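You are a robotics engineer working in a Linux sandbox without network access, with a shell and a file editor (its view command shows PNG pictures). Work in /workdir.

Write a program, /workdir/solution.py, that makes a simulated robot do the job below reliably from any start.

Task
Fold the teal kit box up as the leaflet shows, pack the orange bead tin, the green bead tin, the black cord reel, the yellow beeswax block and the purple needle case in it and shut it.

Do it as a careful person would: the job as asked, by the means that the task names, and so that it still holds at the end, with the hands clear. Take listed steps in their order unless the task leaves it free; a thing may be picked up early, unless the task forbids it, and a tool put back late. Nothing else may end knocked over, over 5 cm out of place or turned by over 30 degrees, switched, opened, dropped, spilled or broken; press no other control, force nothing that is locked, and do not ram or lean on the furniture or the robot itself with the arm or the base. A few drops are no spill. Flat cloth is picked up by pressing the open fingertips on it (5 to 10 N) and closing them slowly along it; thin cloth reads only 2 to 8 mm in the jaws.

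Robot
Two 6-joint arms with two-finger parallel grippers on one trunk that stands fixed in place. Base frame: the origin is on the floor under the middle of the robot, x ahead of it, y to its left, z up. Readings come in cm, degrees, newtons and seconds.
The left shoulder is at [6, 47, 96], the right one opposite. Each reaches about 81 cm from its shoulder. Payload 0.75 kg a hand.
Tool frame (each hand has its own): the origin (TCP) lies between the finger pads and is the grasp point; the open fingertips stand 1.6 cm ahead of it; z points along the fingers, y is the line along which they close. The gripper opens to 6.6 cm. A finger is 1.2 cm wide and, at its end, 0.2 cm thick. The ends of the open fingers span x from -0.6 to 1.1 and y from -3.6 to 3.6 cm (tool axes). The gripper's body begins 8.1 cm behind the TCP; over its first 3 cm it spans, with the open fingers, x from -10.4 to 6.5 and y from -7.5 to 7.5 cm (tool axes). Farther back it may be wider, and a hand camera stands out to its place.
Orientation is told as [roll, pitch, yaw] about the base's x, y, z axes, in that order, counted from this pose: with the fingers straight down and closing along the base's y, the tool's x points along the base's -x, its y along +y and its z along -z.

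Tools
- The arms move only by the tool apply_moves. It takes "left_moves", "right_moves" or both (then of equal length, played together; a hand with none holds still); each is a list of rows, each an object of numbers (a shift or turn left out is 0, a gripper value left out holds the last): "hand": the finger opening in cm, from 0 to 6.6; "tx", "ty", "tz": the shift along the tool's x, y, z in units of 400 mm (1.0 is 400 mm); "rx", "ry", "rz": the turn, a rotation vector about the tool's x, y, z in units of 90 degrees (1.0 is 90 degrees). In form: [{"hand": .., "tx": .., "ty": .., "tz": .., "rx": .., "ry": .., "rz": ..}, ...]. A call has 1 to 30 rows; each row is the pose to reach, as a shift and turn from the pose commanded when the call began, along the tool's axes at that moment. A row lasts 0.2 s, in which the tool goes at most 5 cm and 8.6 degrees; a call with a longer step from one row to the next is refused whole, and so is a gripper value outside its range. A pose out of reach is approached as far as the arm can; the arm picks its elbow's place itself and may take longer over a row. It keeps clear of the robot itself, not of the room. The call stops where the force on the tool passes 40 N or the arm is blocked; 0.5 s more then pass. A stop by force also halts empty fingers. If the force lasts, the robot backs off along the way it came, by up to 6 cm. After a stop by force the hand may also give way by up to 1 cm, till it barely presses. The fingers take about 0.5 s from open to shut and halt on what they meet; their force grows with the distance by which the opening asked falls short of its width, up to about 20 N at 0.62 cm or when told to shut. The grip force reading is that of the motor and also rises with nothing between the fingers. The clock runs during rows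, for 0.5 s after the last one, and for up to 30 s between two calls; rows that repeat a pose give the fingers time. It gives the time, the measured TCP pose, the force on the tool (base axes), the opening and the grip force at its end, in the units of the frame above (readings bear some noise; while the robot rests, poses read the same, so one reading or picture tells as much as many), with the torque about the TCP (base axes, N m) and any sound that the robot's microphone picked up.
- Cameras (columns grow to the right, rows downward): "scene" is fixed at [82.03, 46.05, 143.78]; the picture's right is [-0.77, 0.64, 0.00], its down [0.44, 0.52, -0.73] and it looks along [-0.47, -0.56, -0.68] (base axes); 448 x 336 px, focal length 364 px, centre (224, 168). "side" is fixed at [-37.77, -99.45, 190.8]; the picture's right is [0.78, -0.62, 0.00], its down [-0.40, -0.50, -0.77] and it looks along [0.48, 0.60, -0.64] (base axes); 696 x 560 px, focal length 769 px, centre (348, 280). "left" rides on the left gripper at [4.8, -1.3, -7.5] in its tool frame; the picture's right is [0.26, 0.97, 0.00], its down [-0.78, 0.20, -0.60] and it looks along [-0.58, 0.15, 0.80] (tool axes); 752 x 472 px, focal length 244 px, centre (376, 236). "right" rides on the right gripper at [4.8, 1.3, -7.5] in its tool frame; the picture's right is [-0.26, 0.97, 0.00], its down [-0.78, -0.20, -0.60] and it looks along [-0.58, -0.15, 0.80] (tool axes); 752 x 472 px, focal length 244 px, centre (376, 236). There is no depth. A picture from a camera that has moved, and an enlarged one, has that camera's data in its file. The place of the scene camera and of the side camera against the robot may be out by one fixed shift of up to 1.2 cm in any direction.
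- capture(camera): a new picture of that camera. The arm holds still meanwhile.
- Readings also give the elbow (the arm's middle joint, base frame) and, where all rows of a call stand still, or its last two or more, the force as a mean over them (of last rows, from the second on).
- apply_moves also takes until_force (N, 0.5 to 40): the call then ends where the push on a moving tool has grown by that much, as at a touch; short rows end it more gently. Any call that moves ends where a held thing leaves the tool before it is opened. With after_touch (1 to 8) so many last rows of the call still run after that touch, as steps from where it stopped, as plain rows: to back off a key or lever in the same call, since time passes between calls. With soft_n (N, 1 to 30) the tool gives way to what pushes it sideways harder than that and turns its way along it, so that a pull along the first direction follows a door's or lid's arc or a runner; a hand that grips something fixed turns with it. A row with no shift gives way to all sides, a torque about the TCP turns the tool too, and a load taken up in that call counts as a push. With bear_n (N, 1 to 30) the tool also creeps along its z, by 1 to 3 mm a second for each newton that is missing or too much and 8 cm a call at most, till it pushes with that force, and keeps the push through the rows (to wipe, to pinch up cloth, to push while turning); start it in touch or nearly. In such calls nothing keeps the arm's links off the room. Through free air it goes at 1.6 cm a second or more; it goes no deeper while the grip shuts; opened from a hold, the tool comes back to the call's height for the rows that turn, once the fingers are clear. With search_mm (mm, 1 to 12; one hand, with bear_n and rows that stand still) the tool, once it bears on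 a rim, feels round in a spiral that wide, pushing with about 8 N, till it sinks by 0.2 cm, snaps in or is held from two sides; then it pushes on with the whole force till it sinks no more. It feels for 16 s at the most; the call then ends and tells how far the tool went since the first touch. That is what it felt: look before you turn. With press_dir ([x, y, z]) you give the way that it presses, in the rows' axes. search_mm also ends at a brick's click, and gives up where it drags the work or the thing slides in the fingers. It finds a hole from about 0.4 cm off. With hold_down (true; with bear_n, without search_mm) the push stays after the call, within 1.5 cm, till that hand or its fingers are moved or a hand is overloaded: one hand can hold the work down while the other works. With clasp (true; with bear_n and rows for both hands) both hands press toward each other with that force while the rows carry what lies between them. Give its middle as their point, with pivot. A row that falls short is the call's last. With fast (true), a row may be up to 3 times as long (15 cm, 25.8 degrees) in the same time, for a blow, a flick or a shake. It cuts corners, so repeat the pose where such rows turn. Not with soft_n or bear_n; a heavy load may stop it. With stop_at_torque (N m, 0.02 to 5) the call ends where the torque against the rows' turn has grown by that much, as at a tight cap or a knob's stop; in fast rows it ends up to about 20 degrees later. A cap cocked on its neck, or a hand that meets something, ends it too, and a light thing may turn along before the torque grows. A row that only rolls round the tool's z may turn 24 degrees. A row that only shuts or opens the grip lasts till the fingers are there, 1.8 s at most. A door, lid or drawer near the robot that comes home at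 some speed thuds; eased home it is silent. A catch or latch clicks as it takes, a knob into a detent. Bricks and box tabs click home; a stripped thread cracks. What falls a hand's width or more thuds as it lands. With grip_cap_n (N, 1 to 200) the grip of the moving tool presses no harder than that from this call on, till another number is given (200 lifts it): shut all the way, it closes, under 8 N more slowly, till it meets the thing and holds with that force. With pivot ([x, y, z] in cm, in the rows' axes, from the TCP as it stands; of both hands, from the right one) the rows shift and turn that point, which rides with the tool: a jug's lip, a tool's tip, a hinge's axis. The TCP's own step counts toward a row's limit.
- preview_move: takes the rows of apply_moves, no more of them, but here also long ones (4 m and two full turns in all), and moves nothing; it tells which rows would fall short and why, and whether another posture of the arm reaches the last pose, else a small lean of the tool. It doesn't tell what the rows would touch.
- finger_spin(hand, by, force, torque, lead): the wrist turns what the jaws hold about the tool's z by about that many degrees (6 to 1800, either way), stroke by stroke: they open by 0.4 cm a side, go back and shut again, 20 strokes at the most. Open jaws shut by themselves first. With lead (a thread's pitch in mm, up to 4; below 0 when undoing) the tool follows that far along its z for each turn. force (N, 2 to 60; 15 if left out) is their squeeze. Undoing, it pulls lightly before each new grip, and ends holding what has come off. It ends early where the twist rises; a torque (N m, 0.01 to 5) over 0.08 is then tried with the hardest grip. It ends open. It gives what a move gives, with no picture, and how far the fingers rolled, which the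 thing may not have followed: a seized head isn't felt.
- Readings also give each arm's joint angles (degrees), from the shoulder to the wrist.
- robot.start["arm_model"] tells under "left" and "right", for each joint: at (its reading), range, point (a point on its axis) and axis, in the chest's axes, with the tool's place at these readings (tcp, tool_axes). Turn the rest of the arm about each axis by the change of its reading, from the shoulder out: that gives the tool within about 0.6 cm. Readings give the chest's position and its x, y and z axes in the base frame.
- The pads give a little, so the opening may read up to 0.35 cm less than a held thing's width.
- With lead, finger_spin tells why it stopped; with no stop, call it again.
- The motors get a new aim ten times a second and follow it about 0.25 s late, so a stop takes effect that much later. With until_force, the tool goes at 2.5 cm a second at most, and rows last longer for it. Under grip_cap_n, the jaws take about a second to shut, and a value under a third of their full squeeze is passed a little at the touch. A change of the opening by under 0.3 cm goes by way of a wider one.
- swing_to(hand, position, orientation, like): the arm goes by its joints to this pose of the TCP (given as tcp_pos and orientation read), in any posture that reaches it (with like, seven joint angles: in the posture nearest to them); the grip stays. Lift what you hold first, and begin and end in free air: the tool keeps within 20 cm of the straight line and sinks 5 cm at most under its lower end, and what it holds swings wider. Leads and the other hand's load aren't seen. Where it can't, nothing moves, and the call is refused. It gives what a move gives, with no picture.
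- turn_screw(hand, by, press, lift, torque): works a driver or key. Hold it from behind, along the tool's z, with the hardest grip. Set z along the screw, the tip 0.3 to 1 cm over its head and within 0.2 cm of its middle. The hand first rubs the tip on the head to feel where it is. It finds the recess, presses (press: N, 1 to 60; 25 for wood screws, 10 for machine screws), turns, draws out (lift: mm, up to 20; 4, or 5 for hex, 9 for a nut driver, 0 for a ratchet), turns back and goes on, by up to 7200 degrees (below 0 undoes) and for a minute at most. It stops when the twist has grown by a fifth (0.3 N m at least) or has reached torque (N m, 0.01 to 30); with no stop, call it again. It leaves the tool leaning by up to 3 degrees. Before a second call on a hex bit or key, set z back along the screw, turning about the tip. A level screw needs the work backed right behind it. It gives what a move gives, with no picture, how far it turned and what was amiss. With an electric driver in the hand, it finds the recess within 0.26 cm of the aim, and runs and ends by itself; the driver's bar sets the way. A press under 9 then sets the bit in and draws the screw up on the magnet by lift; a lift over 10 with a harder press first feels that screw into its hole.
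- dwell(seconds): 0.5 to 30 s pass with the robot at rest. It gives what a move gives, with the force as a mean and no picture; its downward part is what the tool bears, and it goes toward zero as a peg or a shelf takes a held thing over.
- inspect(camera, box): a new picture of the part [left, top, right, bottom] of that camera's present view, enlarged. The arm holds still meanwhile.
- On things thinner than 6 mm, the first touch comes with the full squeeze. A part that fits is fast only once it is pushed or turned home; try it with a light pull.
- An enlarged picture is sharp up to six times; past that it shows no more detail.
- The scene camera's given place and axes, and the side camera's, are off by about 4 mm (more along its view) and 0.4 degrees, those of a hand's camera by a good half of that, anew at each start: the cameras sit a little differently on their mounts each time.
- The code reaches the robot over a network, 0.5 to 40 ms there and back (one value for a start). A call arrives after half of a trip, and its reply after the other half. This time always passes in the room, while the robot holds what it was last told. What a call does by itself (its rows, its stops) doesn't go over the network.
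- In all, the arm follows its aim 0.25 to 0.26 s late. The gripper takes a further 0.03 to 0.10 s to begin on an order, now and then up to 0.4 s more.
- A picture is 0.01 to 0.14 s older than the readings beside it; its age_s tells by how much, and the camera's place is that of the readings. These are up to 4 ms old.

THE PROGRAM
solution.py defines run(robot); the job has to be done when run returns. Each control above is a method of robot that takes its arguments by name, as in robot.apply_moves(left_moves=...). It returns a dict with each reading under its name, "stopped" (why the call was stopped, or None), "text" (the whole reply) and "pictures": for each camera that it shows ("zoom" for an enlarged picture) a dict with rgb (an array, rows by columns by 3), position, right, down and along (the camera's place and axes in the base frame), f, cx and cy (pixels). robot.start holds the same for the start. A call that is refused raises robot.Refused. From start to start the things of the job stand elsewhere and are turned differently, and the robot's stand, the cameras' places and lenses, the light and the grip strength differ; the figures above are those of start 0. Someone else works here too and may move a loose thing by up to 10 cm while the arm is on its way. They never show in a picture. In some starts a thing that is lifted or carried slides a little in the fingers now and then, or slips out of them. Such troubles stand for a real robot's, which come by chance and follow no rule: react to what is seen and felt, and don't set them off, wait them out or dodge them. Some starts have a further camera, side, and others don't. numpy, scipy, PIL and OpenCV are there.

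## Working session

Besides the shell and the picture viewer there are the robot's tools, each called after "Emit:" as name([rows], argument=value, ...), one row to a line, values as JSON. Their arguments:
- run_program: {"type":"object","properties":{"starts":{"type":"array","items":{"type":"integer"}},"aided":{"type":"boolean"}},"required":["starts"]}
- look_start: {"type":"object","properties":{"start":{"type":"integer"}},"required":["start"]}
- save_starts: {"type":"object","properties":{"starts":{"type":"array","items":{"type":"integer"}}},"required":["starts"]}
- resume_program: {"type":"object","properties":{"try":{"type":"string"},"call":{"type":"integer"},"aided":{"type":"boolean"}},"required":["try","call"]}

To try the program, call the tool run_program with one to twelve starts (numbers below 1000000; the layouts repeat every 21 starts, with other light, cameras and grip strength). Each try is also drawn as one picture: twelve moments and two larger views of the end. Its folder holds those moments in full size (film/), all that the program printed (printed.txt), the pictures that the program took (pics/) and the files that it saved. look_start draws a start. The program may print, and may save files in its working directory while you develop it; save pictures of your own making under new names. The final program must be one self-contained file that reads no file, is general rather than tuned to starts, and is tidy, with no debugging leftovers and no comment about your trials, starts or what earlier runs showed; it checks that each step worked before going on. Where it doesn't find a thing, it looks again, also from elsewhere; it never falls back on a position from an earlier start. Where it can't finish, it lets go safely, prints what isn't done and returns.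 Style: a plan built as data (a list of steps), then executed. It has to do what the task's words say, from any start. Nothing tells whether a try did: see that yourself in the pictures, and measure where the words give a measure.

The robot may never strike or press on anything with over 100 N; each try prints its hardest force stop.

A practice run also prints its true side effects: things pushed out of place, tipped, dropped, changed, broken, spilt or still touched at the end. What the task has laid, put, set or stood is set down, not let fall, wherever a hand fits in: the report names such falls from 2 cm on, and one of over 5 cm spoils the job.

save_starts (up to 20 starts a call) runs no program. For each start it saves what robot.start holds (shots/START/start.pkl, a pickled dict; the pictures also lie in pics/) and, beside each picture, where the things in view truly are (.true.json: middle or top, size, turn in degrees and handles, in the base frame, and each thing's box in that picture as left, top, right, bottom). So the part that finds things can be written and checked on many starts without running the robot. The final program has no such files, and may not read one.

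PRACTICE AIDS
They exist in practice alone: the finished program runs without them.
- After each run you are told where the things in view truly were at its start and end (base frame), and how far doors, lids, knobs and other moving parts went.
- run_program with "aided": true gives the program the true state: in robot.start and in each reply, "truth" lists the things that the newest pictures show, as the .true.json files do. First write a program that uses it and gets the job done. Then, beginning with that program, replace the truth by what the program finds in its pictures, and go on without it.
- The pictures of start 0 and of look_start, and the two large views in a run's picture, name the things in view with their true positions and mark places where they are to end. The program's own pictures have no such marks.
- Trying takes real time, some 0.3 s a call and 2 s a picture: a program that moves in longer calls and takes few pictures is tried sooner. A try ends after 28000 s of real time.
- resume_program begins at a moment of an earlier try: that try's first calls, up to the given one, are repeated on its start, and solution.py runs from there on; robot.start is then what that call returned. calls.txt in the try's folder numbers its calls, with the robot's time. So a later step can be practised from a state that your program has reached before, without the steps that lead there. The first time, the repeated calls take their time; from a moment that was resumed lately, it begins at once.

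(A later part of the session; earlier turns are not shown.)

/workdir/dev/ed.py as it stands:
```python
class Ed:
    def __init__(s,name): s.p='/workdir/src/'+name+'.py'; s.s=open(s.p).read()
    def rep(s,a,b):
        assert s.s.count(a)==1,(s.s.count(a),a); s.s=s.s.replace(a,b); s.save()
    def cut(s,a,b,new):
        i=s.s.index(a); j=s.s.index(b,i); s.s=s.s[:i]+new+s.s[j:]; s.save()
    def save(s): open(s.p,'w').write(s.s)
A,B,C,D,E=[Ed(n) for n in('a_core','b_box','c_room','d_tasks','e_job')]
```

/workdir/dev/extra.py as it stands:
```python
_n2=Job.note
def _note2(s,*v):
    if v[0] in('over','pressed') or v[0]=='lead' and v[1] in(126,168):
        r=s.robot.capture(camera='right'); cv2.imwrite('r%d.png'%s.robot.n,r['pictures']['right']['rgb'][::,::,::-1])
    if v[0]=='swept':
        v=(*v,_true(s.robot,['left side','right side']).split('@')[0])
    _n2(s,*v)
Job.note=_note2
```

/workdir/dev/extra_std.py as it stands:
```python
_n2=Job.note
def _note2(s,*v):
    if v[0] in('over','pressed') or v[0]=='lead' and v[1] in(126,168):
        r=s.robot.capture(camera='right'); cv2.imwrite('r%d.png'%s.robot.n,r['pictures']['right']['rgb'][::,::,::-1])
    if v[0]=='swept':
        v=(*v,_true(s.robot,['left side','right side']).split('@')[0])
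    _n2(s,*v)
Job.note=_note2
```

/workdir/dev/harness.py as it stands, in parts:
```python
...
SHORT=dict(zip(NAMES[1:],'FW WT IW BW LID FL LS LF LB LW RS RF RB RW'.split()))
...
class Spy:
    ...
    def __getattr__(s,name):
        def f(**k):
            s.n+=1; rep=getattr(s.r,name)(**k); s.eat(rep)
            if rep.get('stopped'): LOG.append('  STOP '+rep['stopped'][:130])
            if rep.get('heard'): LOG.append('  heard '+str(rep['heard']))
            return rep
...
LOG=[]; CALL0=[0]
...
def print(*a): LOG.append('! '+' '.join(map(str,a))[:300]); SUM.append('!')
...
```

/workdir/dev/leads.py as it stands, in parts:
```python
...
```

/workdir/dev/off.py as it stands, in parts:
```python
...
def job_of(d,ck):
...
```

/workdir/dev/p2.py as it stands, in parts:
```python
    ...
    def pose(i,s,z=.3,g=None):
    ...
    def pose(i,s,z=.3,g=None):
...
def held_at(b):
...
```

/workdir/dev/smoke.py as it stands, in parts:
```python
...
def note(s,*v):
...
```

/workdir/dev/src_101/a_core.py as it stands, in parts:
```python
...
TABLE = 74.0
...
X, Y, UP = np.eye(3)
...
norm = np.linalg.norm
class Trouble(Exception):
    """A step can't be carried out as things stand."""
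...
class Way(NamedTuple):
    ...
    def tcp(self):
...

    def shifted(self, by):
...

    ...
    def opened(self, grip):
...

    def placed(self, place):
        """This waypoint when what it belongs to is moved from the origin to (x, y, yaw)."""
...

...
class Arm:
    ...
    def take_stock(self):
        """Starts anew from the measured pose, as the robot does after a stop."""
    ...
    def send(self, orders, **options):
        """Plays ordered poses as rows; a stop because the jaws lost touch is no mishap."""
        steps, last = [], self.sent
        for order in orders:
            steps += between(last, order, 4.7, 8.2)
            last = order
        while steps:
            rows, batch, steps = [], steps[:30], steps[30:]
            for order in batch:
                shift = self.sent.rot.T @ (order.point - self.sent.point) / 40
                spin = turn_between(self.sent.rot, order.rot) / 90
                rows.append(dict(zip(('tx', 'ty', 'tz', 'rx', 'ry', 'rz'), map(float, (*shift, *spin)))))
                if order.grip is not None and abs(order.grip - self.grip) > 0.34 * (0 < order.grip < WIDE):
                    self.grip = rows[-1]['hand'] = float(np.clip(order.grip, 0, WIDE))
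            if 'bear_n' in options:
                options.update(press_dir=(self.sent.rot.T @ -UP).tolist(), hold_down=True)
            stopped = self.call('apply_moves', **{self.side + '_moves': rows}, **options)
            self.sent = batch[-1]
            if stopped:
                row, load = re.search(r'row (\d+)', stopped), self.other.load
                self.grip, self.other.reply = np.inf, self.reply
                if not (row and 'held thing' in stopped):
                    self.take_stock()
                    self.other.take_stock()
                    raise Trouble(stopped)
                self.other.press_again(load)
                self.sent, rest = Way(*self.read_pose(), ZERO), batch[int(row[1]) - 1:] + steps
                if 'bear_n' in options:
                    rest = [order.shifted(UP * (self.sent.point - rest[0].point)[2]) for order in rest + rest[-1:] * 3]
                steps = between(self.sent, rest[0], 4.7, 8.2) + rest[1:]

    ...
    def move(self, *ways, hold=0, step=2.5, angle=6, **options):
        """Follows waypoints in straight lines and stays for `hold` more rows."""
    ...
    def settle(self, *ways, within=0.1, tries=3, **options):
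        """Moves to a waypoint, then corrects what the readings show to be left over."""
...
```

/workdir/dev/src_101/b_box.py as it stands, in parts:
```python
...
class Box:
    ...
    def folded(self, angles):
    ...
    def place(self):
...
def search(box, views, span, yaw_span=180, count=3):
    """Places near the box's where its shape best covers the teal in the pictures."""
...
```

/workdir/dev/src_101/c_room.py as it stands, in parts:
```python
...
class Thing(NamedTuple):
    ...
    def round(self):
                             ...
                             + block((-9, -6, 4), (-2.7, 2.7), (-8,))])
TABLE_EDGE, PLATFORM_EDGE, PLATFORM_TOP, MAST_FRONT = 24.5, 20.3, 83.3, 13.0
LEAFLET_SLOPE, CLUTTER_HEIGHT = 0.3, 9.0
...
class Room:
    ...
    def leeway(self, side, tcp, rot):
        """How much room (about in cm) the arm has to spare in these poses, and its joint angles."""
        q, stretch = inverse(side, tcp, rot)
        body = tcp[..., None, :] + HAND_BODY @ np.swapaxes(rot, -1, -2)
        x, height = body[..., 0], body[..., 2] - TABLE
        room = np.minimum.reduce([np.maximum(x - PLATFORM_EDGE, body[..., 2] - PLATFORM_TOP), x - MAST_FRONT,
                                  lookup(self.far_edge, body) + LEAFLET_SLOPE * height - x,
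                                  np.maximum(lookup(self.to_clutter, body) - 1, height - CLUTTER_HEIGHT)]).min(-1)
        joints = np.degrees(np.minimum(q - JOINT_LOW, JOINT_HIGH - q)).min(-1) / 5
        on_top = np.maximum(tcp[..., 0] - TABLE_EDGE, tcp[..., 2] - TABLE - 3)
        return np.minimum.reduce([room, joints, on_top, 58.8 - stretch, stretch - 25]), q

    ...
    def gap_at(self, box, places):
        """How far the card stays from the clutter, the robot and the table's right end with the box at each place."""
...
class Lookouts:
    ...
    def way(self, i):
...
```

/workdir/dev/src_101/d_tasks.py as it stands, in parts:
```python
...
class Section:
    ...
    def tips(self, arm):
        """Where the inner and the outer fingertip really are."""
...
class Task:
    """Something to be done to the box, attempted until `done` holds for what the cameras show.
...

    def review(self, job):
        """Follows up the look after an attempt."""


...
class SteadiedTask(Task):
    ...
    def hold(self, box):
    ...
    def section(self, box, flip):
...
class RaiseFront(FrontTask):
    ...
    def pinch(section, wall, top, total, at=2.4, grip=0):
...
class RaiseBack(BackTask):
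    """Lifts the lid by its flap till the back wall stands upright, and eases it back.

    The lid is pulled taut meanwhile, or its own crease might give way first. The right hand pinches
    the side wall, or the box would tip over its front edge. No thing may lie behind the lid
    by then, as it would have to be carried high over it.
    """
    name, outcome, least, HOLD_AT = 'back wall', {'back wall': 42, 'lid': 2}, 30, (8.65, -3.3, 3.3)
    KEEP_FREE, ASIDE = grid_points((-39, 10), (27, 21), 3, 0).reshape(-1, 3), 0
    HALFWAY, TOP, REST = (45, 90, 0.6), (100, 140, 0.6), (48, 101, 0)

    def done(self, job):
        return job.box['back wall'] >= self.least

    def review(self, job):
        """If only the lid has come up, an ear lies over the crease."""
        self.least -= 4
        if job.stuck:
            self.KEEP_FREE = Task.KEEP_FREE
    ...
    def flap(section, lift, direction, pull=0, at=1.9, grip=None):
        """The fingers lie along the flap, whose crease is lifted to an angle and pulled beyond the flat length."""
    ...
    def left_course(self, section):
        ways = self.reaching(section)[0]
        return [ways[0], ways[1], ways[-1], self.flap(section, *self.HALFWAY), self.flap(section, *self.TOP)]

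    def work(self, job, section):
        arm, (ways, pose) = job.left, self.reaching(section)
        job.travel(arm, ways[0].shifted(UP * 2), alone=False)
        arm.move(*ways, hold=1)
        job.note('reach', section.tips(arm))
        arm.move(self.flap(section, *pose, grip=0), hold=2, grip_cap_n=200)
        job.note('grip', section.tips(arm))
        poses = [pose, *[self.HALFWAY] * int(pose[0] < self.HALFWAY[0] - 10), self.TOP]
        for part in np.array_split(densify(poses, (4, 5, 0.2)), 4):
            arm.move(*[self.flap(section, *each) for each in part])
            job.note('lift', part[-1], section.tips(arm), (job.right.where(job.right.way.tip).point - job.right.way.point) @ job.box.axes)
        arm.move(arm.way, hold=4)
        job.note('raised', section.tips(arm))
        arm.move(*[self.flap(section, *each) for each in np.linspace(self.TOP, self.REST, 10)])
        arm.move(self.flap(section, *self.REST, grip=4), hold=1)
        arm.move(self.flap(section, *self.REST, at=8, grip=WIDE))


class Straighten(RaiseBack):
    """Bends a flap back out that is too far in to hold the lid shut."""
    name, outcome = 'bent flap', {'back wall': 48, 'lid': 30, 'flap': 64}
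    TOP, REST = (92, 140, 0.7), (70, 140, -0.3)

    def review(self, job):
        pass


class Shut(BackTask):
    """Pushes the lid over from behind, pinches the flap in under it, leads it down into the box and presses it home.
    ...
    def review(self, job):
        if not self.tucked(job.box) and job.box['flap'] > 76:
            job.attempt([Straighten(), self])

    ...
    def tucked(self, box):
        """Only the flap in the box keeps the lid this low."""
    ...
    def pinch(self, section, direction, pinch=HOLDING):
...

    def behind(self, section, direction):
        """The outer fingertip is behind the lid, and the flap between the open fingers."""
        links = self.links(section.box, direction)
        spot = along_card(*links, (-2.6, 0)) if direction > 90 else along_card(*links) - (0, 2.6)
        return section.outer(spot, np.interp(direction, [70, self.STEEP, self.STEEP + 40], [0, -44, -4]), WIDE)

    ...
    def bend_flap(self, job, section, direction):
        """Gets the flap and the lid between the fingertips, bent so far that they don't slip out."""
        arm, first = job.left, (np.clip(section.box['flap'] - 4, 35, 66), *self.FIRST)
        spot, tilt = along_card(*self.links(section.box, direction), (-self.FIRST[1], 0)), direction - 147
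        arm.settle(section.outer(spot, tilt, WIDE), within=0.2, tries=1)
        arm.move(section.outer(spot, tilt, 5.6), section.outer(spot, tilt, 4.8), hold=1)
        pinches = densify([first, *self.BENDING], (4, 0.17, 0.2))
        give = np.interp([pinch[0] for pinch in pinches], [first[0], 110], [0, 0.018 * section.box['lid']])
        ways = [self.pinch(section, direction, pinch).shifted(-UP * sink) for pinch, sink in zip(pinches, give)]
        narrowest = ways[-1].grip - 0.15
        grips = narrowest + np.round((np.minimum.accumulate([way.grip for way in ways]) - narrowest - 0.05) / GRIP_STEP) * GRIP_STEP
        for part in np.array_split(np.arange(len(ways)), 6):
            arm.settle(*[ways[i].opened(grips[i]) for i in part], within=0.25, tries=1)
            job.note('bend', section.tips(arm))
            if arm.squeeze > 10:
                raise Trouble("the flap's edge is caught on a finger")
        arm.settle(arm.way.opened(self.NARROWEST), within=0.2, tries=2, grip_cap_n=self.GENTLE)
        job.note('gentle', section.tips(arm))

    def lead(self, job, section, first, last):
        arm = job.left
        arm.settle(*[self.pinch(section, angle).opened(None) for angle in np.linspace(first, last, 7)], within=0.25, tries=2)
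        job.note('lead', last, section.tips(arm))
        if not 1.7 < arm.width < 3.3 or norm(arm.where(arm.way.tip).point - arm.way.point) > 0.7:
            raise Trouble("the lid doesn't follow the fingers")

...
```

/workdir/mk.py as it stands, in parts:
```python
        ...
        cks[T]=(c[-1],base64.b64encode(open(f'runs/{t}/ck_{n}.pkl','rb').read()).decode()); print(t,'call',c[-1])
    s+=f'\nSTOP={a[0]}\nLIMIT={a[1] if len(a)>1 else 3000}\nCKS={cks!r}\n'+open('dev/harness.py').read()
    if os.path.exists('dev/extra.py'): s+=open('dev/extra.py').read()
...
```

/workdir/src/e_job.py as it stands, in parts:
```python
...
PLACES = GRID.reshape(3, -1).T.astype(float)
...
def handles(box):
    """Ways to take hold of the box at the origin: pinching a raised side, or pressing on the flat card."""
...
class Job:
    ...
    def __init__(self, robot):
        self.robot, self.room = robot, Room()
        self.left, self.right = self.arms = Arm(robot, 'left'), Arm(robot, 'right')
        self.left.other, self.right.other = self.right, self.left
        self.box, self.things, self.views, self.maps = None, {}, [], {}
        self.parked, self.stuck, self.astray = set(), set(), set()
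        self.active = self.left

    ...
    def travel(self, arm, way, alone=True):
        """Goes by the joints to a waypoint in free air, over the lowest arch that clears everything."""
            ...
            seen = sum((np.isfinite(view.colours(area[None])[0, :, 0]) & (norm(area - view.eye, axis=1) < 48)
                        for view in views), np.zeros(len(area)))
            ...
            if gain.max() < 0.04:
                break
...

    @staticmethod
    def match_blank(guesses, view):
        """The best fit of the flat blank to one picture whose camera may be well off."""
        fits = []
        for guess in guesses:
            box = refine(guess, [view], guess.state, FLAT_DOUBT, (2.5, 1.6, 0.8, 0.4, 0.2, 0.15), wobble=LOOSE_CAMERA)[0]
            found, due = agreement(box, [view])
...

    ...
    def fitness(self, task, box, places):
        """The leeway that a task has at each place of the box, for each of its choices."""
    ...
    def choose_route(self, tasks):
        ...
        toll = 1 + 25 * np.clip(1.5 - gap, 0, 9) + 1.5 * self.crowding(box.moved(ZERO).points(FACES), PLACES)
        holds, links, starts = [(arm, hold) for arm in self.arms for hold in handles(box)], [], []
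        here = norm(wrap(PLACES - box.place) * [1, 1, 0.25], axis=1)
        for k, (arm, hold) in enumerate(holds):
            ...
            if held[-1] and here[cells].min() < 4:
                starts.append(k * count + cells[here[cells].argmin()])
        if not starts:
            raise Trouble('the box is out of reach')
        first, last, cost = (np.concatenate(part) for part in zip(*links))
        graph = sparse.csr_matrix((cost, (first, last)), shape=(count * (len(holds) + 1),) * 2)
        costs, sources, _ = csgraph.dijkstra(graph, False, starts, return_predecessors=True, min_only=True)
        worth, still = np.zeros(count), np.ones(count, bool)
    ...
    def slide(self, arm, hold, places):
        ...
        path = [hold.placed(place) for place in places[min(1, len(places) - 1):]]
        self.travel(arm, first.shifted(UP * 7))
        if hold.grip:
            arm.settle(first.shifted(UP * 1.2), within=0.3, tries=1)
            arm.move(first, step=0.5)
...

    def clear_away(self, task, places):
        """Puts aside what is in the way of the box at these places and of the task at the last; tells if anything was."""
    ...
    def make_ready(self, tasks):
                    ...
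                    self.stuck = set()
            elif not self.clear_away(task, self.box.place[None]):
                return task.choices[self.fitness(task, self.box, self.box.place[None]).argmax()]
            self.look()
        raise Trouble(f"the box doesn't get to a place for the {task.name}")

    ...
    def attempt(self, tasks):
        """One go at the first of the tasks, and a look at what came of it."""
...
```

```bash
cd /workdir && PYTHONPATH=dev python3 - <<'EOF'
from ed import *
A.rep('''        steps, last = [], self.sent
''','''        steps, last, shortfall = [], self.sent, 0
''')
A.rep('''            self.sent = batch[-1]
            if stopped:
''','''            self.sent = batch[-1]
            short = re.search(r'out of reach.*?row (\\d+).*?short by ([\\d.]+) cm and ([\\d.]+)', self.reply['text'])
            if short and not stopped:
                shortfall += max(0.1, float(short[2]), float(short[3]) / 8)
                if shortfall > 0.5:
                    self.take_stock()
                    raise Trouble(f"the {self.side} arm doesn't reach there")
                self.grip, self.sent, steps = np.inf, batch[int(short[1]) - 1], batch[int(short[1]):] + steps
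            if stopped:
''')
C.rep('''        return np.minimum.reduce([room, joints, on_top, 58.8 - stretch, stretch - 25]), q''',
'''        off_trunk = np.maximum.reduce([tcp[..., 0] - TABLE_EDGE, tcp[..., 2] - TABLE - 11, x.min(-1) - TRUNK_FRONT])
        return np.minimum.reduce([room, joints, on_top, off_trunk, 58.8 - stretch, stretch - 25]), q''')
C.rep("TABLE_EDGE, PLATFORM_EDGE, PLATFORM_TOP, MAST_FRONT = 24.5, 20.3, 83.3, 13.0","TABLE_EDGE, PLATFORM_EDGE, PLATFORM_TOP, MAST_FRONT, TRUNK_FRONT = 24.5, 20.3, 83.3, 13.0, 16.5")
E.rep('''        self.parked, self.stuck, self.astray = set(), set(), set()
''','''        self.parked, self.stuck, self.astray, self.held_at = set(), set(), set(), []
''')
E.rep('''        holds, links, starts = [(arm, hold) for arm in self.arms for hold in handles(box)], [], []
''','''        holds, links, starts, fresh = [(arm, hold) for arm in self.arms for hold in handles(box)], [], [], []
''')
E.rep('''                starts.append(k * count + cells[here[cells].argmin()])
''','''                starts.append(k * count + cells[here[cells].argmin()])
                in_vain = sum(by is arm and norm(point - hold.placed(box.place).point) < 1.5 for by, point in self.held_at)
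                fresh += starts[-1:] * (in_vain < 2)
''')
E.rep("csgraph.dijkstra(graph, False, starts, return","csgraph.dijkstra(graph, False, fresh or starts, return")
E.rep('''        self.travel(arm, first.shifted(UP * 7))
        if hold.grip:
''','''        self.held_at.append((arm, first.point))
        self.travel(arm, first.shifted(UP * 7))
        if hold.grip:
''')
E.rep('''            elif not self.clear_away(task, self.box.place[None]):
''','''            elif not self.clear_away(task, self.box.place[None]):
                self.held_at = []
''')
D.rep('''    HALFWAY, TOP, REST = (45, 90, 0.6), (100, 140, 0.6), (48, 101, 0)
''','''    DETOUR, HALFWAY, TOP, REST = (), (45, 90, 0.6), (100, 140, 0.6), (48, 101, 0)
''')
D.rep('''self.flap(section, *self.HALFWAY), self.flap(section, *self.TOP)]''','''*[self.flap(section, *pose) for pose in (*self.DETOUR, self.HALFWAY, self.TOP)]]''')
D.rep('''        poses = [pose, *[self.HALFWAY] * int(pose[0] < self.HALFWAY[0] - 10), self.TOP]
''','''        poses = [pose, *self.DETOUR, *[self.HALFWAY] * int(pose[0] < self.HALFWAY[0] - 10), self.TOP]
''')
D.cut('class Straighten(RaiseBack):','    def review(self, job):\n        pass','''class Straighten(RaiseBack):
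    """Bends the lid and the flap back out by laying them down behind the box, and raises the back wall again."""
    name, outcome = 'bent flap', {'back wall': 45, 'lid': 22, 'flap': 62}
    DETOUR, TOP, REST = ((45, 92, 0.5), (10, 60, 0.3), (45, 92, 0.6)), (96, 142, 0.7), (62, 128, -0.15)
    KEEP_FREE = Task.KEEP_FREE

''')
D.cut('''        if not self.tucked(job.box) and job.box['flap'] > 76:''','    @staticmethod\n    def direction','''        """A lid that has sprung open again keeps too much of its bends for another go."""
        if not self.tucked(job.box) and (job.box['flap'] > 76 or job.box['lid'] > 26):
            job.box = job.box.folded({'flap': 78} if job.box['flap'] < 45 else {})
            job.attempt([Straighten(), self])

''')
D.rep('''        arm.settle(*[self.pinch(section, angle).opened(None) for angle in np.linspace(first, last, 7)], within=0.25, tries=2)
''','''        arm.settle(*[self.pinch(section, angle).shifted(-UP * np.interp(angle, [100, 150], [self.give(section), 0])).opened(None)
                     for angle in np.linspace(first, last, 7)], within=0.25, tries=2)
''')
D.rep('''        if not 1.7 < arm.width < 3.3 or norm(''','''        if not 1.8 < arm.width < 3.3 or arm.squeeze > 8 or norm(''')
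D.rep('''[first[0], 110], [0, 0.018 * section.box['lid']])''','''[first[0], 110], [0, self.give(section)])''')
D.rep('''    def behind(self, section, direction):''','''    @staticmethod
    def give(section):
        """How far a lid whose crease has been bent before sinks under the bending of its flap."""
        return 0.018 * max(0, section.box['lid'])

    def behind(self, section, direction):''')
EOF
python3 dev/leads.py 101 | head -30; grep -h " lead " runs/09[6-9]_start*/log.txt runs/10[01]_start*/log.txt | grep -o " g[0-9]* " | sort | uniq -c
```

```text
101_start35 | b2.45/2/116 l2.55/3/128 l2.62/3/120 l2.59/3/117 l2.55/2/116 
101_start38 | b2.26/3/126 l1.98/4/141 l1.95/3/137 l1.98/4/135 l1.98/4/134 
101_start43 | b2.46/3/128 l2.46/3/127 l2.46/3/126 l2.46/3/124 l2.46/2/122 
101_start46 | b2.46/4/124 l2.20/4/134 S l2.23/2/107 | b2.26/3/124 l2.00/4/130 l1.97/3/122 l1.97/3/119 l1.97/3/117 
101_start47 | b2.47/3/115 l2.47/3/133 l2.45/3/129 l2.45/3/128 l2.45/3/127 
101_start48 | | | | | | 
101_start49 | b2.19/3/119 l2.14/4/139 l2.14/4/138 l2.12/3/135 l2.12/3/134 
101_start50 | b2.42/2/127 l2.48/3/132 l2.48/2/131 l2.51/3/131 l1.74/13/157 | | | | | 
101_start51 | b2.44/1/122 l2.51/4/127 l2.50/3/127 l2.50/3/126 l2.50/4/125 
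101_start52 | b2.46/1/120 l2.54/2/131 l2.59/3/128 l2.59/4/126 l2.59/3/126 
      2  g0 
     17  g1 
      1  g13 
      1  g14 
      1  g19 
     69  g2 
      1  g21 
      2  g26 
     81  g3 
     21  g4 
      3  g5 
      3  g6 
      6  g7 
      1  g8 
```

```bash
cd /workdir && cp dev/extra.py dev/extra_std.py && python3 - <<'EOF'
p='dev/harness.py'; s=open(p).read()
s=s.replace("            if rep.get('heard'):","            LOG.extend('  SHORT '+k[:5]+str(v)[:110] for k,v in rep.items() if 'out of reach' in k)\n            if rep.get('heard'):")
open(p,'w').write(s)
EOF
cat >> dev/extra.py <<'EOF'

_lead=Shut.lead; FORCED=[]
def _forced(self,job,section,first,last):
    _lead(self,job,section,first,last)
    if last==168 and not FORCED:
        FORCED.append(1)
        job.left.move(job.left.way.opened(1.5),hold=3,grip_cap_n=200); job.note('forced',section.tips(job.left))
        if int(abs(job.robot.start['left_tcp_pos'][0])*100)%2: raise Trouble('forced')
Shut.lead=_forced
EOF
./mk.py 13 2800 && ls runs/101_start50/ck_* | tail -8 && timeout 500 python3 dev/smoke.py runs/101_start50/ck_804.pkl 2>&1 | tail -20; cat dev/smoke.py
```

```text
12:11 2390
runs/101_start50/ck_770.pkl
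runs/101_start50/ck_781.pkl
runs/101_start50/ck_804.pkl
runs/101_start50/ck_848.pkl
runs/101_start50/ck_87.pkl
runs/101_start50/ck_874.pkl
runs/101_start50/ck_929.pkl
runs/101_start50/ck_977.pkl
lid: the lid doesn't follow the fingers
lid: the lid doesn't follow the fingers
lid: the lid doesn't follow the fingers
lid: the lid doesn't follow the fingers
lid: the lid doesn't follow the fingers
lid: the lid doesn't follow the fingers
runs/101_start50/ck_804.pkl [34. 16.  1.] route [ 38.  10. -50.] 1.4 7.9 1|bent flap|lid|lid|lid|lid|lid|lid|Traceback (most recent call last):
  File "/workdir/dev/smoke.py", line 52, in <module>
    while plan: job.carry_out(plan[0][1],[t for _,ts in plan[1:] for t in ts]); plan.pop(0)
                ~~~~~~~~~~~~~^^^^^^^^^^^^^^^^^^^^^^^^^^^^^^^^^^^^^^^^^^^^^^^^^
  File "<string>", line 2276, in carry_out
Trouble: the lid doesn't stay as it should
 {'lid': (-0.8, 'right')} {'lid': 1.8, 'bent flap': 6.2} calls 266 t 389 cpu 6 

"""smoke.py ck.pkl... : kinematic mock, every task succeeds"""
import sys,glob,pickle,zlib,time,traceback
exec(''.join(open(f).read() for f in sorted(glob.glob('/workdir/src/*.py'))))
START=pickle.load(open('/workdir/shots/0/start.pkl','rb'))
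def _b(x,y,z): return np.mgrid[x[0]:x[1]:7j,y[0]:y[1]:11j,z[0]:z[1]:7j].reshape(3,-1).T
HP=np.concatenate([_b((-2.7,1.9),(-7.6,7.6),(-9.9,-7.1)),_b((1.9,6.6),(-3.3,3.3),(-10,-6.8)),_b((-11.9,-2.7),(-2.7,2.7),(-13.6,-9.2)),_b((-4.3,2.5),(-3.5,3.5),(-23,-9.9)),_b((-1,1),(-4,4),(-7,1.6))])
class Mock:
    class Refused(Exception): pass
    def __init__(s):
        s.start=START; s.rep={k:v for k,v in START.items() if k!='pictures'}; s.rep['stopped']=None; s.n=0; s.t=0; s.held=0.2
        s.pose={h:(np.array(START[h+'_tcp_pos']),Rotation.from_euler('xyz',START[h+'_orientation'],degrees=True).as_matrix()@FINGERS_DOWN) for h in SHOULDER}
    def out(s):
        s.n+=1
        for h,(p,R) in s.pose.items(): s.rep[h+'_tcp_pos']=p.tolist(); s.rep[h+'_orientation']=Rotation.from_matrix(R@FINGERS_DOWN).as_euler('xyz',degrees=True).tolist()
        return dict(s.rep)
    def swing_to(s,hand,position,orientation,like):
        s.pose[hand]=np.array(position),Rotation.from_euler('xyz',orientation,degrees=True).as_matrix()@FINGERS_DOWN; s.t+=2; return s.out()
    def dwell(s,seconds): s.t+=seconds; return s.out()
    def apply_moves(s,**k):
        for h in SHOULDER:
            rows=k.get(h+'_moves')
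            if rows:
                assert len(rows)<=30; p,R=s.pose[h]; s.t+=.5+.2*len(rows)
                for r in rows:
                    assert np.isfinite(list(r.values())).all()
                    s.pose[h]=p+R@[r['tx'],r['ty'],r['tz']]*40,R@turn(np.array([r['rx'],r['ry'],r['rz']])*90)
                    if 'hand' in r: s.rep[h+'_gripper_width']=r['hand'] or (6 if k.get('bear_n') else s.held); s.rep[h+'_gripper_force']=10; s.rep['heard']='click'
                    room=J.room.leeway(h,*s.pose[h])[0]
                    if isinstance(J.cur,SteadiedTask):
                        a,b=[p_+HP@R_.T for p_,R_ in s.pose.values()]; d=KDTree(a).query(b)[0].min(); GAP[J.cur.name]=round(min(GAP.get(J.cur.name,99),float(d)),1)
                    if room<WORST.get(J.cur.name,(9,))[0]: WORST[J.cur.name]=(round(float(room),1),h)
        return s.out()
def look(s,expected=None,arm=None):
    s.box=s.box.folded({**(expected or {})}); s.robot.t+=4
    lo=Lookouts(s.left,s.room,s.box,[s.box.origin],(30,37),(0,17,32)); s.visit(lo,-lo.effort-lo.sights[:,2]); s.left.move(s.left.way.opened(WIDE))
Job.look=look; Job.shoot=lambda s,a,p=None:None; Job.spot=lambda s,t,v,k=0:list(t)
measure_thing=lambda thing,view,near,bare:(setattr(J.robot,'held',thing.width),J.things[thing].copy())[1]
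def note(s,*v):
    if v[0] in('route','aside'): OUT.append(' '.join(str(np.round(x,1)) if not isinstance(x,str) else x for x in v))
Job.note=note; FrontTask.PRESS=BackTask.PRESS=0.01
_att=Job.attempt
def att(s,tasks):
    s.cur=tasks[0]; s.robot.held=.9 if isinstance(s.cur,RollOver) else .2; _att(s,tasks); OUT.append(tasks[0].name)
Job.attempt=att
for f in sys.argv[1:]:
    c=pickle.load(open(f,'rb')); WORST={}; GAP={}; OUT=[]; J=job=Job(Mock()); plan=make_plan(); t0=time.time()
    job.box=Box(c['box']); job.things={t:c['things'][t.name] for t in THINGS}; job.room.rightmost=c['rightmost']
    m=np.unpackbits(np.frombuffer(zlib.decompress(c['clutter']),np.uint8))[:MAP_SHAPE[0]*MAP_SHAPE[1]].reshape(MAP_SHAPE)>0
    job.room.to_clutter=ndimage.distance_transform_edt(~m)*MAP_CELL; job.room.far_edge=np.tile(c['edge'].astype(float),(MAP_SHAPE[0],1)); job.room.table=c['table'].astype(float)
    del plan[:max(0,len(plan)-c['step'])]
    try:
        while plan: job.carry_out(plan[0][1],[t for _,ts in plan[1:] for t in ts]); plan.pop(0)
    except Exception: OUT.append(traceback.format_exc()[-600:])
    print(f,np.round(c['box'][:3]),'|'.join(OUT),{k:v for k,v in WORST.items() if v[0]<0},GAP,'calls',job.robot.n,'t %.0f cpu %.0f'%(job.robot.t,time.time()-t0),'\n')
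```

```bash
cd /workdir && cat dev/off.py | head -30; cat > /tmp/f.py <<'EOF'
exec(open('/workdir/dev/off.py').read())
import glob,re
for d in sorted(glob.glob('/workdir/runs/101_start*')+glob.glob('/workdir/runs/098_start*')):
    m=re.findall(r'^# lid call (\d+)',open(d+'/log.txt').read(),re.M)
    if not m: continue
    job=job_of(d,int(m[0]))
    if isinstance(job,tuple): job=job[0]
    out=[]
    for task,box in ((Straighten(),job.box.folded({'back wall':48,'lid':42,'flap':85})),(Shut(),job.box.folded({'back wall':45,'lid':22,'flap':62})),(Shut(),job.box),(RaiseBack(),job.box.folded({'back wall':0,'lid':0,'flap':64}))):
        f=np.minimum(job.fitness(task,box,PLACES).max(0),job.room.gap_at(box,PLACES)+0.5); out.append((int((f>0.8).sum()),round(float(f.max()),1)))
    print(d[-11:],out)
EOF
python3 /tmp/f.py
```

```text
"""offline helpers: load(run,start,ck) -> job-like; view(path)"""
import sys,glob,pickle,zlib,time,json,os
from PIL import Image
exec(''.join(open(f).read() for f in sorted(glob.glob('/workdir/src/*.py'))))
SHORT=dict(zip(NAMES[1:],'FW WT IW BW LID FL LS LF LB LW RS RF RB RW'.split())); LONG={v:k for k,v in SHORT.items()}
class FakeArm:
    def __init__(s,side,err,mount): s.side,s.errors,s.mount=side,err,mount
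def load(d,ck):
    c=pickle.load(open(f'{d}/ck_{ck}.pkl','rb'))
    return c,{s:FakeArm(s,e,m) for s,e,m in zip(('left','right'),c['err'],c['mount'])},Box(c['box'])
def view(path,arm=None):
    j=json.load(open(path[:-4]+'.json')); j['rgb']=np.array(Image.open(path).convert('RGB')); return View(j,arm)
def show(b): return ' '.join('%s%.0f'%(v,b[k]) for k,v in SHORT.items() if abs(b[k])>1)+' @%.1f,%.1f,%.0f'%tuple(b.place)
def draw(v,box,name,r=0.13):
    im=v.rgb.clip(0,255).astype(np.uint8).copy(); m=v.match(box,r); px=v.project(box.points(EDGES[m.index]))[0]
    for p,f in zip(px,m.found): cv2.circle(im,tuple(np.int32(p+.5)),2,(255,255,0) if f else (255,0,0),-1)
    Image.fromarray(im).save(name)
def st(box,s): return box.folded({LONG[k]:float(v) for k,v in re.findall(r'([A-Z]+)(-?\d+)',s)})
def room_of(c):
    r=Room(); m=np.unpackbits(np.frombuffer(zlib.decompress(c['clutter']),np.uint8))[:MAP_SHAPE[0]*MAP_SHAPE[1]].reshape(MAP_SHAPE)>0
    r.to_clutter=ndimage.distance_transform_edt(~m)*MAP_CELL; r.far_edge=np.tile(c['edge'].astype(float),(MAP_SHAPE[0],1)); r.table=c['table'].astype(float); r.rightmost=c["rightmost"]; r.usable=(r.to_clutter>1.5)&(MAP_POINTS[...,0]>22); return r
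def job_of(d,ck):
    c,arms,box=load(d,ck); j=Job.__new__(Job); j.room=room_of(c); j.left,j.right=j.arms=arms['left'],arms['right']
    j.box=box; j.things={t:c['things'][t.name].copy() for t in THINGS}; j.maps={}; j.stuck=set(); j.parked=set(); j.note=lambda *a:None; return j
def calibrate_offline(d,start,place):
    class R: pass
    r=R(); r.start=pickle.load(open(f'/workdir/shots/{start%21}/start.pkl','rb'))
    for s in ('left','right'):
        j=json.load(open(f'{d}/pics/000_{s}.json')); r.start['pictures'][s].update({k:j[k] for k in ('position','right','down','along')})
    job=Job(r); job.box=Box([*place]+[0]*(STATE-3))
098_start21 [(24, 2.3), (102, 2.5), (97, 2.6), (16, 1.6)]
098_start22 [(9, 1.5), (101, 2.5), (90, 2.6), (3, 1.3)]
098_start25 [(64, 2.3), (103, 2.5), (109, 2.6), (55, 2.4)]
098_start27 [(51, 2.0), (103, 2.5), (96, 2.5), (35, 1.9)]
098_start28 [(51, 2.3), (103, 2.5), (109, 2.6), (41, 2.4)]
098_start29 [(13, 1.5), (101, 2.5), (91, 2.6), (4, 1.3)]
098_start30 [(12, 1.5), (101, 2.5), (83, 2.6), (3, 1.0)]
098_start31 [(66, 2.3), (103, 2.5), (109, 2.6), (58, 2.4)]
098_start32 [(65, 2.3), (103, 2.5), (106, 2.5), (56, 2.4)]
098_start35 [(8, 1.5), (101, 2.5), (84, 2.6), (2, 1.3)]
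101_start35 [(6, 1.5), (101, 2.5), (67, 2.5), (3, 1.3)]
101_start38 [(49, 1.9), (103, 2.5), (109, 2.6), (36, 1.7)]
101_start43 [(7, 1.5), (100, 2.5), (90, 2.6), (3, 1.3)]
101_start46 [(64, 2.3), (103, 2.5), (109, 2.6), (55, 2.4)]
101_start47 [(20, 1.8), (103, 2.5), (107, 2.6), (12, 1.3)]
101_start48 [(48, 2.0), (103, 2.5), (109, 2.6), (36, 1.9)]
101_start49 [(57, 2.3), (103, 2.5), (108, 2.6), (42, 2.4)]
101_start50 [(13, 1.5), (101, 2.5), (86, 2.5), (6, 1.3)]
101_start51 [(12, 1.5), (101, 2.5), (88, 2.6), (4, 1.3)]
101_start52 [(66, 2.3), (103, 2.5), (108, 2.6), (58, 2.4)]
```

Emit:
run_program(starts=[48,53,54,55,56,57,58,59,60,61], aided=true)

```text
start 48: the program ran to its end; ended at 1885 s after 1221 calls; force stops 2, the hardest at 45 N; side effects: none; picture: runs/104_start48/film.png
truly, at the start (base frame, cm): teal kit box middle [31.4, 16.9, 74.1], turned -77.0 degrees; orange bead tin middle [27.1, -2.7, 75.0], turned 76.0 degrees; teal kit box inside top [31.5, 17.0, 74.3], turned -77.0 degrees; green bead tin middle [58.4, -7.2, 75.0], turned -66.0 degrees; black cord reel middle [35.0, -1.8, 75.1], turned 1.0 degrees; yellow beeswax block middle [49.3, 0.8, 74.9], turned -68.0 degrees; purple needle case middle [49.7, -5.7, 74.8], turned -168.0 degrees; teal kit box back wall middle [39.7, 18.9, 74.1], turned to -0.0 degrees (shut 90.0, open 0.0); teal kit box left back ear middle [37.2, 29.4, 74.1], turned to 0.0 degrees (shut 90.0, open 0.0); teal kit box left lid wing middle [45.6, 30.4, 74.1], turned to 0.0 degrees (shut 90.0, open 0.0); teal kit box lid middle [47.6, 20.8, 74.1], turned to -0.0 degrees (shut 90.0, open 0.0); teal kit box left side middle [28.9, 27.4, 74.1], turned to 0.0 degrees (shut 90.0, open 0.0);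 teal kit box lid flap middle [55.0, 22.5, 74.1], turned to 0.0 degrees (shut 90.0, open 0.0); teal kit box right lid wing middle [50.1, 11.3, 74.1], turned to 0.0 degrees (shut 90.0, open 0.0); teal kit box right back ear middle [42.2, 8.4, 74.1], turned to 0.0 degrees (shut 90.0, open 0.0); teal kit box right side middle [33.9, 6.4, 74.1], turned to 0.0 degrees (shut 90.0, open 0.0)
truly, at the end (base frame, cm): teal kit box middle [33.6, 16.2, 74.1], turned 1.0 degrees; orange bead tin middle [29.9, 16.6, 75.3], turned -63.0 degrees; teal kit box inside top [33.6, 16.3, 74.3], turned 1.0 degrees; green bead tin middle [38.6, 15.8, 75.3], turned -76.0 degrees; black cord reel middle [34.1, 19.5, 75.4], turned 11.0 degrees; yellow beeswax block middle [30.9, 13.4, 75.2], turned -169.0 degrees; purple needle case middle [36.4, 13.3, 75.1], turned 164.0 degrees; teal kit box right back ear middle [39.7, 22.3, 76.2], turned to 91.8 degrees (shut 90.0, open 0.0); teal kit box right lid wing middle [41.6, 16.8, 76.6], turned to 96.9 degrees (shut 90.0, open 0.0); teal kit box right side middle [42.2, 16.3, 76.3], turned to 91.4 degrees (shut 90.0, open 0.0); teal kit box back wall middle [33.5, 22.7, 76.3], turned to 87.4 degrees (shut 90.0, open 0.0); teal kit box lid middle [33.6, 16.8, 78.1], turned to 95.4 degrees (shut 90.0, open 0.0); teal kit box left back ear middle [27.4, 22.0, 76.2], turned to 92.2 degrees (shut 90.0, open 0.0); teal kit box right front ear middle [39.6, 10.2, 76.2], turned to 89.6 degrees (shut 90.0, open 0.0); teal kit box wall top middle [33.7, 10.1, 78.4], turned to 94.9 degrees (shut 90.0, open 0.0); teal kit box lid flap middle [33.7, 10.9, 76.1], turned to 84.1 degrees (shut 90.0, open 0.0)
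truly, parts that move: teal kit box back wall turns from 90 (shut) to 0 (open) degrees: -0 at the start, -0.4 to 87.4 on the way, 87.4 at the end; teal kit box left back ear turns from 90 (shut) to 0 (open) degrees: 0 at the start, -28 to 172 on the way, 92.2 at the end; teal kit box left lid wing turns from 90 (shut) to 0 (open) degrees: 0 at the start, 0 to 172 on the way, 98.8 at the end; teal kit box lid turns from 90 (shut) to 0 (open) degrees: -0 at the start, -0.5 to 97.4 on the way, 95.4 at the end; teal kit box left side turns from 90 (shut) to 0 (open) degrees: 0 at the start, 0 to 146.8 on the way, 91.7 at the end; teal kit box lid flap turns from 90 (shut) to 0 (open) degrees: 0 at the start, 0 to 156.5 on the way, 84.1 at the end; teal kit box right lid wing turns from 90 (shut) to 0 (open) degrees: 0 at the start, 0 to 172 on the way, 96.9 at the end; teal kit box right back ear turns from 90 (shut) to 0 (open) degrees: 0 at the start, -21.9 to 172 on the way, 91.8 at the end
RS17 RS40 RS68 RS82 LS21 LS68 LS83 LF76 RF74 LB80 RB78 WT-0 WT15 ! WT24 WT39 WT64 FW31 ! IW59 ! IW56 IW96 RB103 LW32 LW68 LW100 RW34 RW68 RW98 FL29 FL66 LB103 ! BW-0 BW38 yellow+ purple- purple+ orange- orange+ green- green+ black+ bent+ LID27 ! bent+ LID27 bent+ LID29 LID92 | calls 1221 t 1885 real 2011 cpu 58

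start 53: the program ran to its end; ended at 1458 s after 846 calls; force stops 1, the hardest at 44 N; side effects: none; picture: runs/104_start53/film.png
truly, at the start (base frame, cm): teal kit box middle [45.7, 22.5, 74.1], turned 6.0 degrees; orange bead tin middle [30.6, -7.9, 75.0], turned -104.0 degrees; teal kit box inside top [45.6, 22.7, 74.3], turned 6.0 degrees; green bead tin middle [29.3, 6.1, 75.0], turned -148.0 degrees; black cord reel middle [38.2, -1.7, 75.1], turned 82.0 degrees; yellow beeswax block middle [44.9, 1.8, 74.9], turned -121.0 degrees; purple needle case middle [52.4, -5.2, 74.8], turned -125.0 degrees; teal kit box left side middle [34.9, 21.4, 74.1], turned to 0.0 degrees (shut 90.0, open 0.0); teal kit box left front ear middle [35.9, 12.7, 74.1], turned to -0.0 degrees (shut 90.0, open 0.0); teal kit box inner wall middle [47.1, 9.1, 74.1], turned to 0.0 degrees (shut 90.0, open 0.0); teal kit box left back ear middle [34.0, 29.9, 74.1], turned to 0.0 degrees (shut 90.0, open 0.0); teal kit box wall top middle [46.8, 11.5, 74.1], turned to 0.0 degrees (shut 90.0, open 0.0); teal kit box front wall middle [46.6, 14.0, 74.1], turned to -0.0 degrees (shut 90.0, open 0.0); teal kit box back wall middle [44.7, 31.1, 74.1], turned to -0.0 degrees (shut 90.0, open 0.0); teal kit box left lid wing middle [34.1, 38.3, 74.1], turned to 0.0 degrees (shut 90.0, open 0.0); teal kit box lid middle [43.9, 39.1, 74.1], turned to 0.0 degrees (shut 90.0, open 0.0)
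truly, at the end (base frame, cm): teal kit box middle [40.1, 13.3, 74.1], turned -17.0 degrees; orange bead tin middle [36.4, 17.0, 75.3], turned -133.0 degrees; teal kit box inside top [40.1, 13.5, 74.3], turned -17.0 degrees; green bead tin middle [44.4, 13.2, 75.3], turned -116.0 degrees; black cord reel middle [40.6, 15.7, 75.4], turned 171.0 degrees; yellow beeswax block middle [35.9, 12.6, 75.2], turned -16.0 degrees; purple needle case middle [43.3, 10.0, 75.1], turned 162.0 degrees; teal kit box wall top middle [38.3, 7.5, 78.5], turned to 88.2 degrees (shut 90.0, open 0.0); teal kit box left front ear middle [32.6, 9.2, 76.3], turned to 89.5 degrees (shut 90.0, open 0.0); teal kit box front wall middle [38.2, 7.2, 76.3], turned to 89.3 degrees (shut 90.0, open 0.0); teal kit box lid flap middle [38.5, 8.3, 76.4], turned to 85.5 degrees (shut 90.0, open 0.0); teal kit box inner wall middle [38.4, 7.8, 76.4], turned to 90.8 degrees (shut 90.0, open 0.0); teal kit box lid middle [40.3, 14.0, 78.3], turned to 94.1 degrees (shut 90.0, open 0.0); teal kit box left lid wing middle [32.6, 16.1, 76.7], turned to 99.0 degrees (shut 90.0, open 0.0); teal kit box left side middle [31.8, 15.8, 76.3], turned to 89.8 degrees (shut 90.0, open 0.0); teal kit box right lid wing middle [47.9, 11.4, 76.7], turned to 96.5 degrees (shut 90.0, open 0.0)
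truly, parts that move: teal kit box left side turns from 90 (shut) to 0 (open) degrees: 0 at the start, 0 to 142.2 on the way, 89.8 at the end; teal kit box left front ear turns from 90 (shut) to 0 (open) degrees: -0 at the start, -17.8 to 136.3 on the way, 89.5 at the end; teal kit box inner wall turns from 90 (shut) to 0 (open) degrees: 0 at the start, -3.6 to 109.1 on the way, 90.8 at the end; teal kit box left back ear turns from 90 (shut) to 0 (open) degrees: 0 at the start, -17.7 to 172 on the way, 89.9 at the end; teal kit box wall top turns from 90 (shut) to 0 (open) degrees: 0 at the start, -0.1 to 118.9 on the way, 88.2 at the end; teal kit box front wall turns from 90 (shut) to 0 (open) degrees: -0 at the start, -0.3 to 94 on the way, 89.3 at the end; teal kit box back wall turns from 90 (shut) to 0 (open) degrees: -0 at the start, -0.7 to 87.3 on the way, 87.3 at the end; teal kit box left lid wing turns from 90 (shut) to 0 (open) degrees: 0 at the start, 0 to 172 on the way, 99 at the end
LS23 LS69 LS81 LS85 RS20 RS69 RS75 RS78 RS80 ! LF6 LF75 ! RF6 RF82 LB76 RB80 WT-1 WT10 WT29 WT61 FW30 IW96 RB104 LW30 LW68 LW100 RW25 RW68 RW97 LB104 FL30 FL68 ! BW-2 BW35 yellow+ purple+ orange+ green+ black+ LID92 | calls 846 t 1458 real 1372 cpu 38

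start 54: the program ran to its end; ended at 1584 s after 927 calls; force stops 0; side effects: none; picture: runs/104_start54/film.png
truly, at the start (base frame, cm): teal kit box middle [44.4, 23.1, 74.1], turned 78.0 degrees; orange bead tin middle [27.3, 3.9, 75.0], turned 88.0 degrees; teal kit box inside top [44.2, 23.1, 74.3], turned 78.0 degrees; green bead tin middle [54.0, 1.7, 75.0], turned 72.0 degrees; black cord reel middle [38.1, -5.1, 75.1], turned -12.0 degrees; yellow beeswax block middle [51.2, -4.5, 74.9], turned -84.0 degrees; purple needle case middle [37.9, 1.9, 74.8], turned 83.0 degrees; teal kit box back wall middle [36.0, 24.9, 74.1], turned to -0.0 degrees (shut 90.0, open 0.0); teal kit box lid middle [28.1, 26.7, 74.1], turned to -0.0 degrees (shut 90.0, open 0.0); teal kit box left back ear middle [33.7, 14.4, 74.1], turned to 0.0 degrees (shut 90.0, open 0.0); teal kit box left lid wing middle [25.7, 17.2, 74.1], turned to 0.0 degrees (shut 90.0, open 0.0); teal kit box left side middle [42.0, 12.5, 74.1], turned to 0.0 degrees (shut 90.0, open 0.0); teal kit box right back ear middle [38.4, 35.5, 74.1], turned to 0.0 degrees (shut 90.0, open 0.0); teal kit box right lid wing middle [29.9, 36.3, 74.1], turned to 0.0 degrees (shut 90.0, open 0.0); teal kit box right side middle [46.7, 33.7, 74.1], turned to 0.0 degrees (shut 90.0, open 0.0); teal kit box lid flap middle [20.7, 28.3, 74.1], turned to -0.0 degrees (shut 90.0, open 0.0)
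truly, at the end (base frame, cm): teal kit box middle [33.5, 11.8, 74.2], turned -11.0 degrees; orange bead tin middle [29.6, 14.9, 75.3], turned 131.0 degrees; teal kit box inside top [33.5, 12.0, 74.3], turned -11.0 degrees; green bead tin middle [38.5, 14.3, 75.3], turned 11.0 degrees; black cord reel middle [34.1, 14.8, 75.4], turned 36.0 degrees; yellow beeswax block middle [29.5, 11.1, 75.2], turned -14.0 degrees; purple needle case middle [36.2, 9.4, 75.2], turned 173.0 degrees; teal kit box left back ear middle [28.6, 19.0, 76.3], turned to 89.4 degrees (shut 90.0, open 0.0); teal kit box lid middle [33.6, 12.5, 78.1], turned to 95.8 degrees (shut 90.0, open 0.0); teal kit box left lid wing middle [25.7, 13.9, 76.5], turned to 96.8 degrees (shut 90.0, open 0.0); teal kit box left side middle [25.0, 13.5, 76.3], turned to 89.8 degrees (shut 90.0, open 0.0); teal kit box back wall middle [34.7, 18.2, 76.3], turned to 87.3 degrees (shut 90.0, open 0.0); teal kit box wall top middle [32.4, 5.8, 78.4], turned to 95.2 degrees (shut 90.0, open 0.0); teal kit box left front ear middle [26.5, 7.0, 76.3], turned to 89.5 degrees (shut 90.0, open 0.0); teal kit box right back ear middle [40.7, 16.7, 76.3], turned to 89.4 degrees (shut 90.0, open 0.0); teal kit box lid flap middle [32.5, 6.7, 76.1], turned to 83.6 degrees (shut 90.0, open 0.0)
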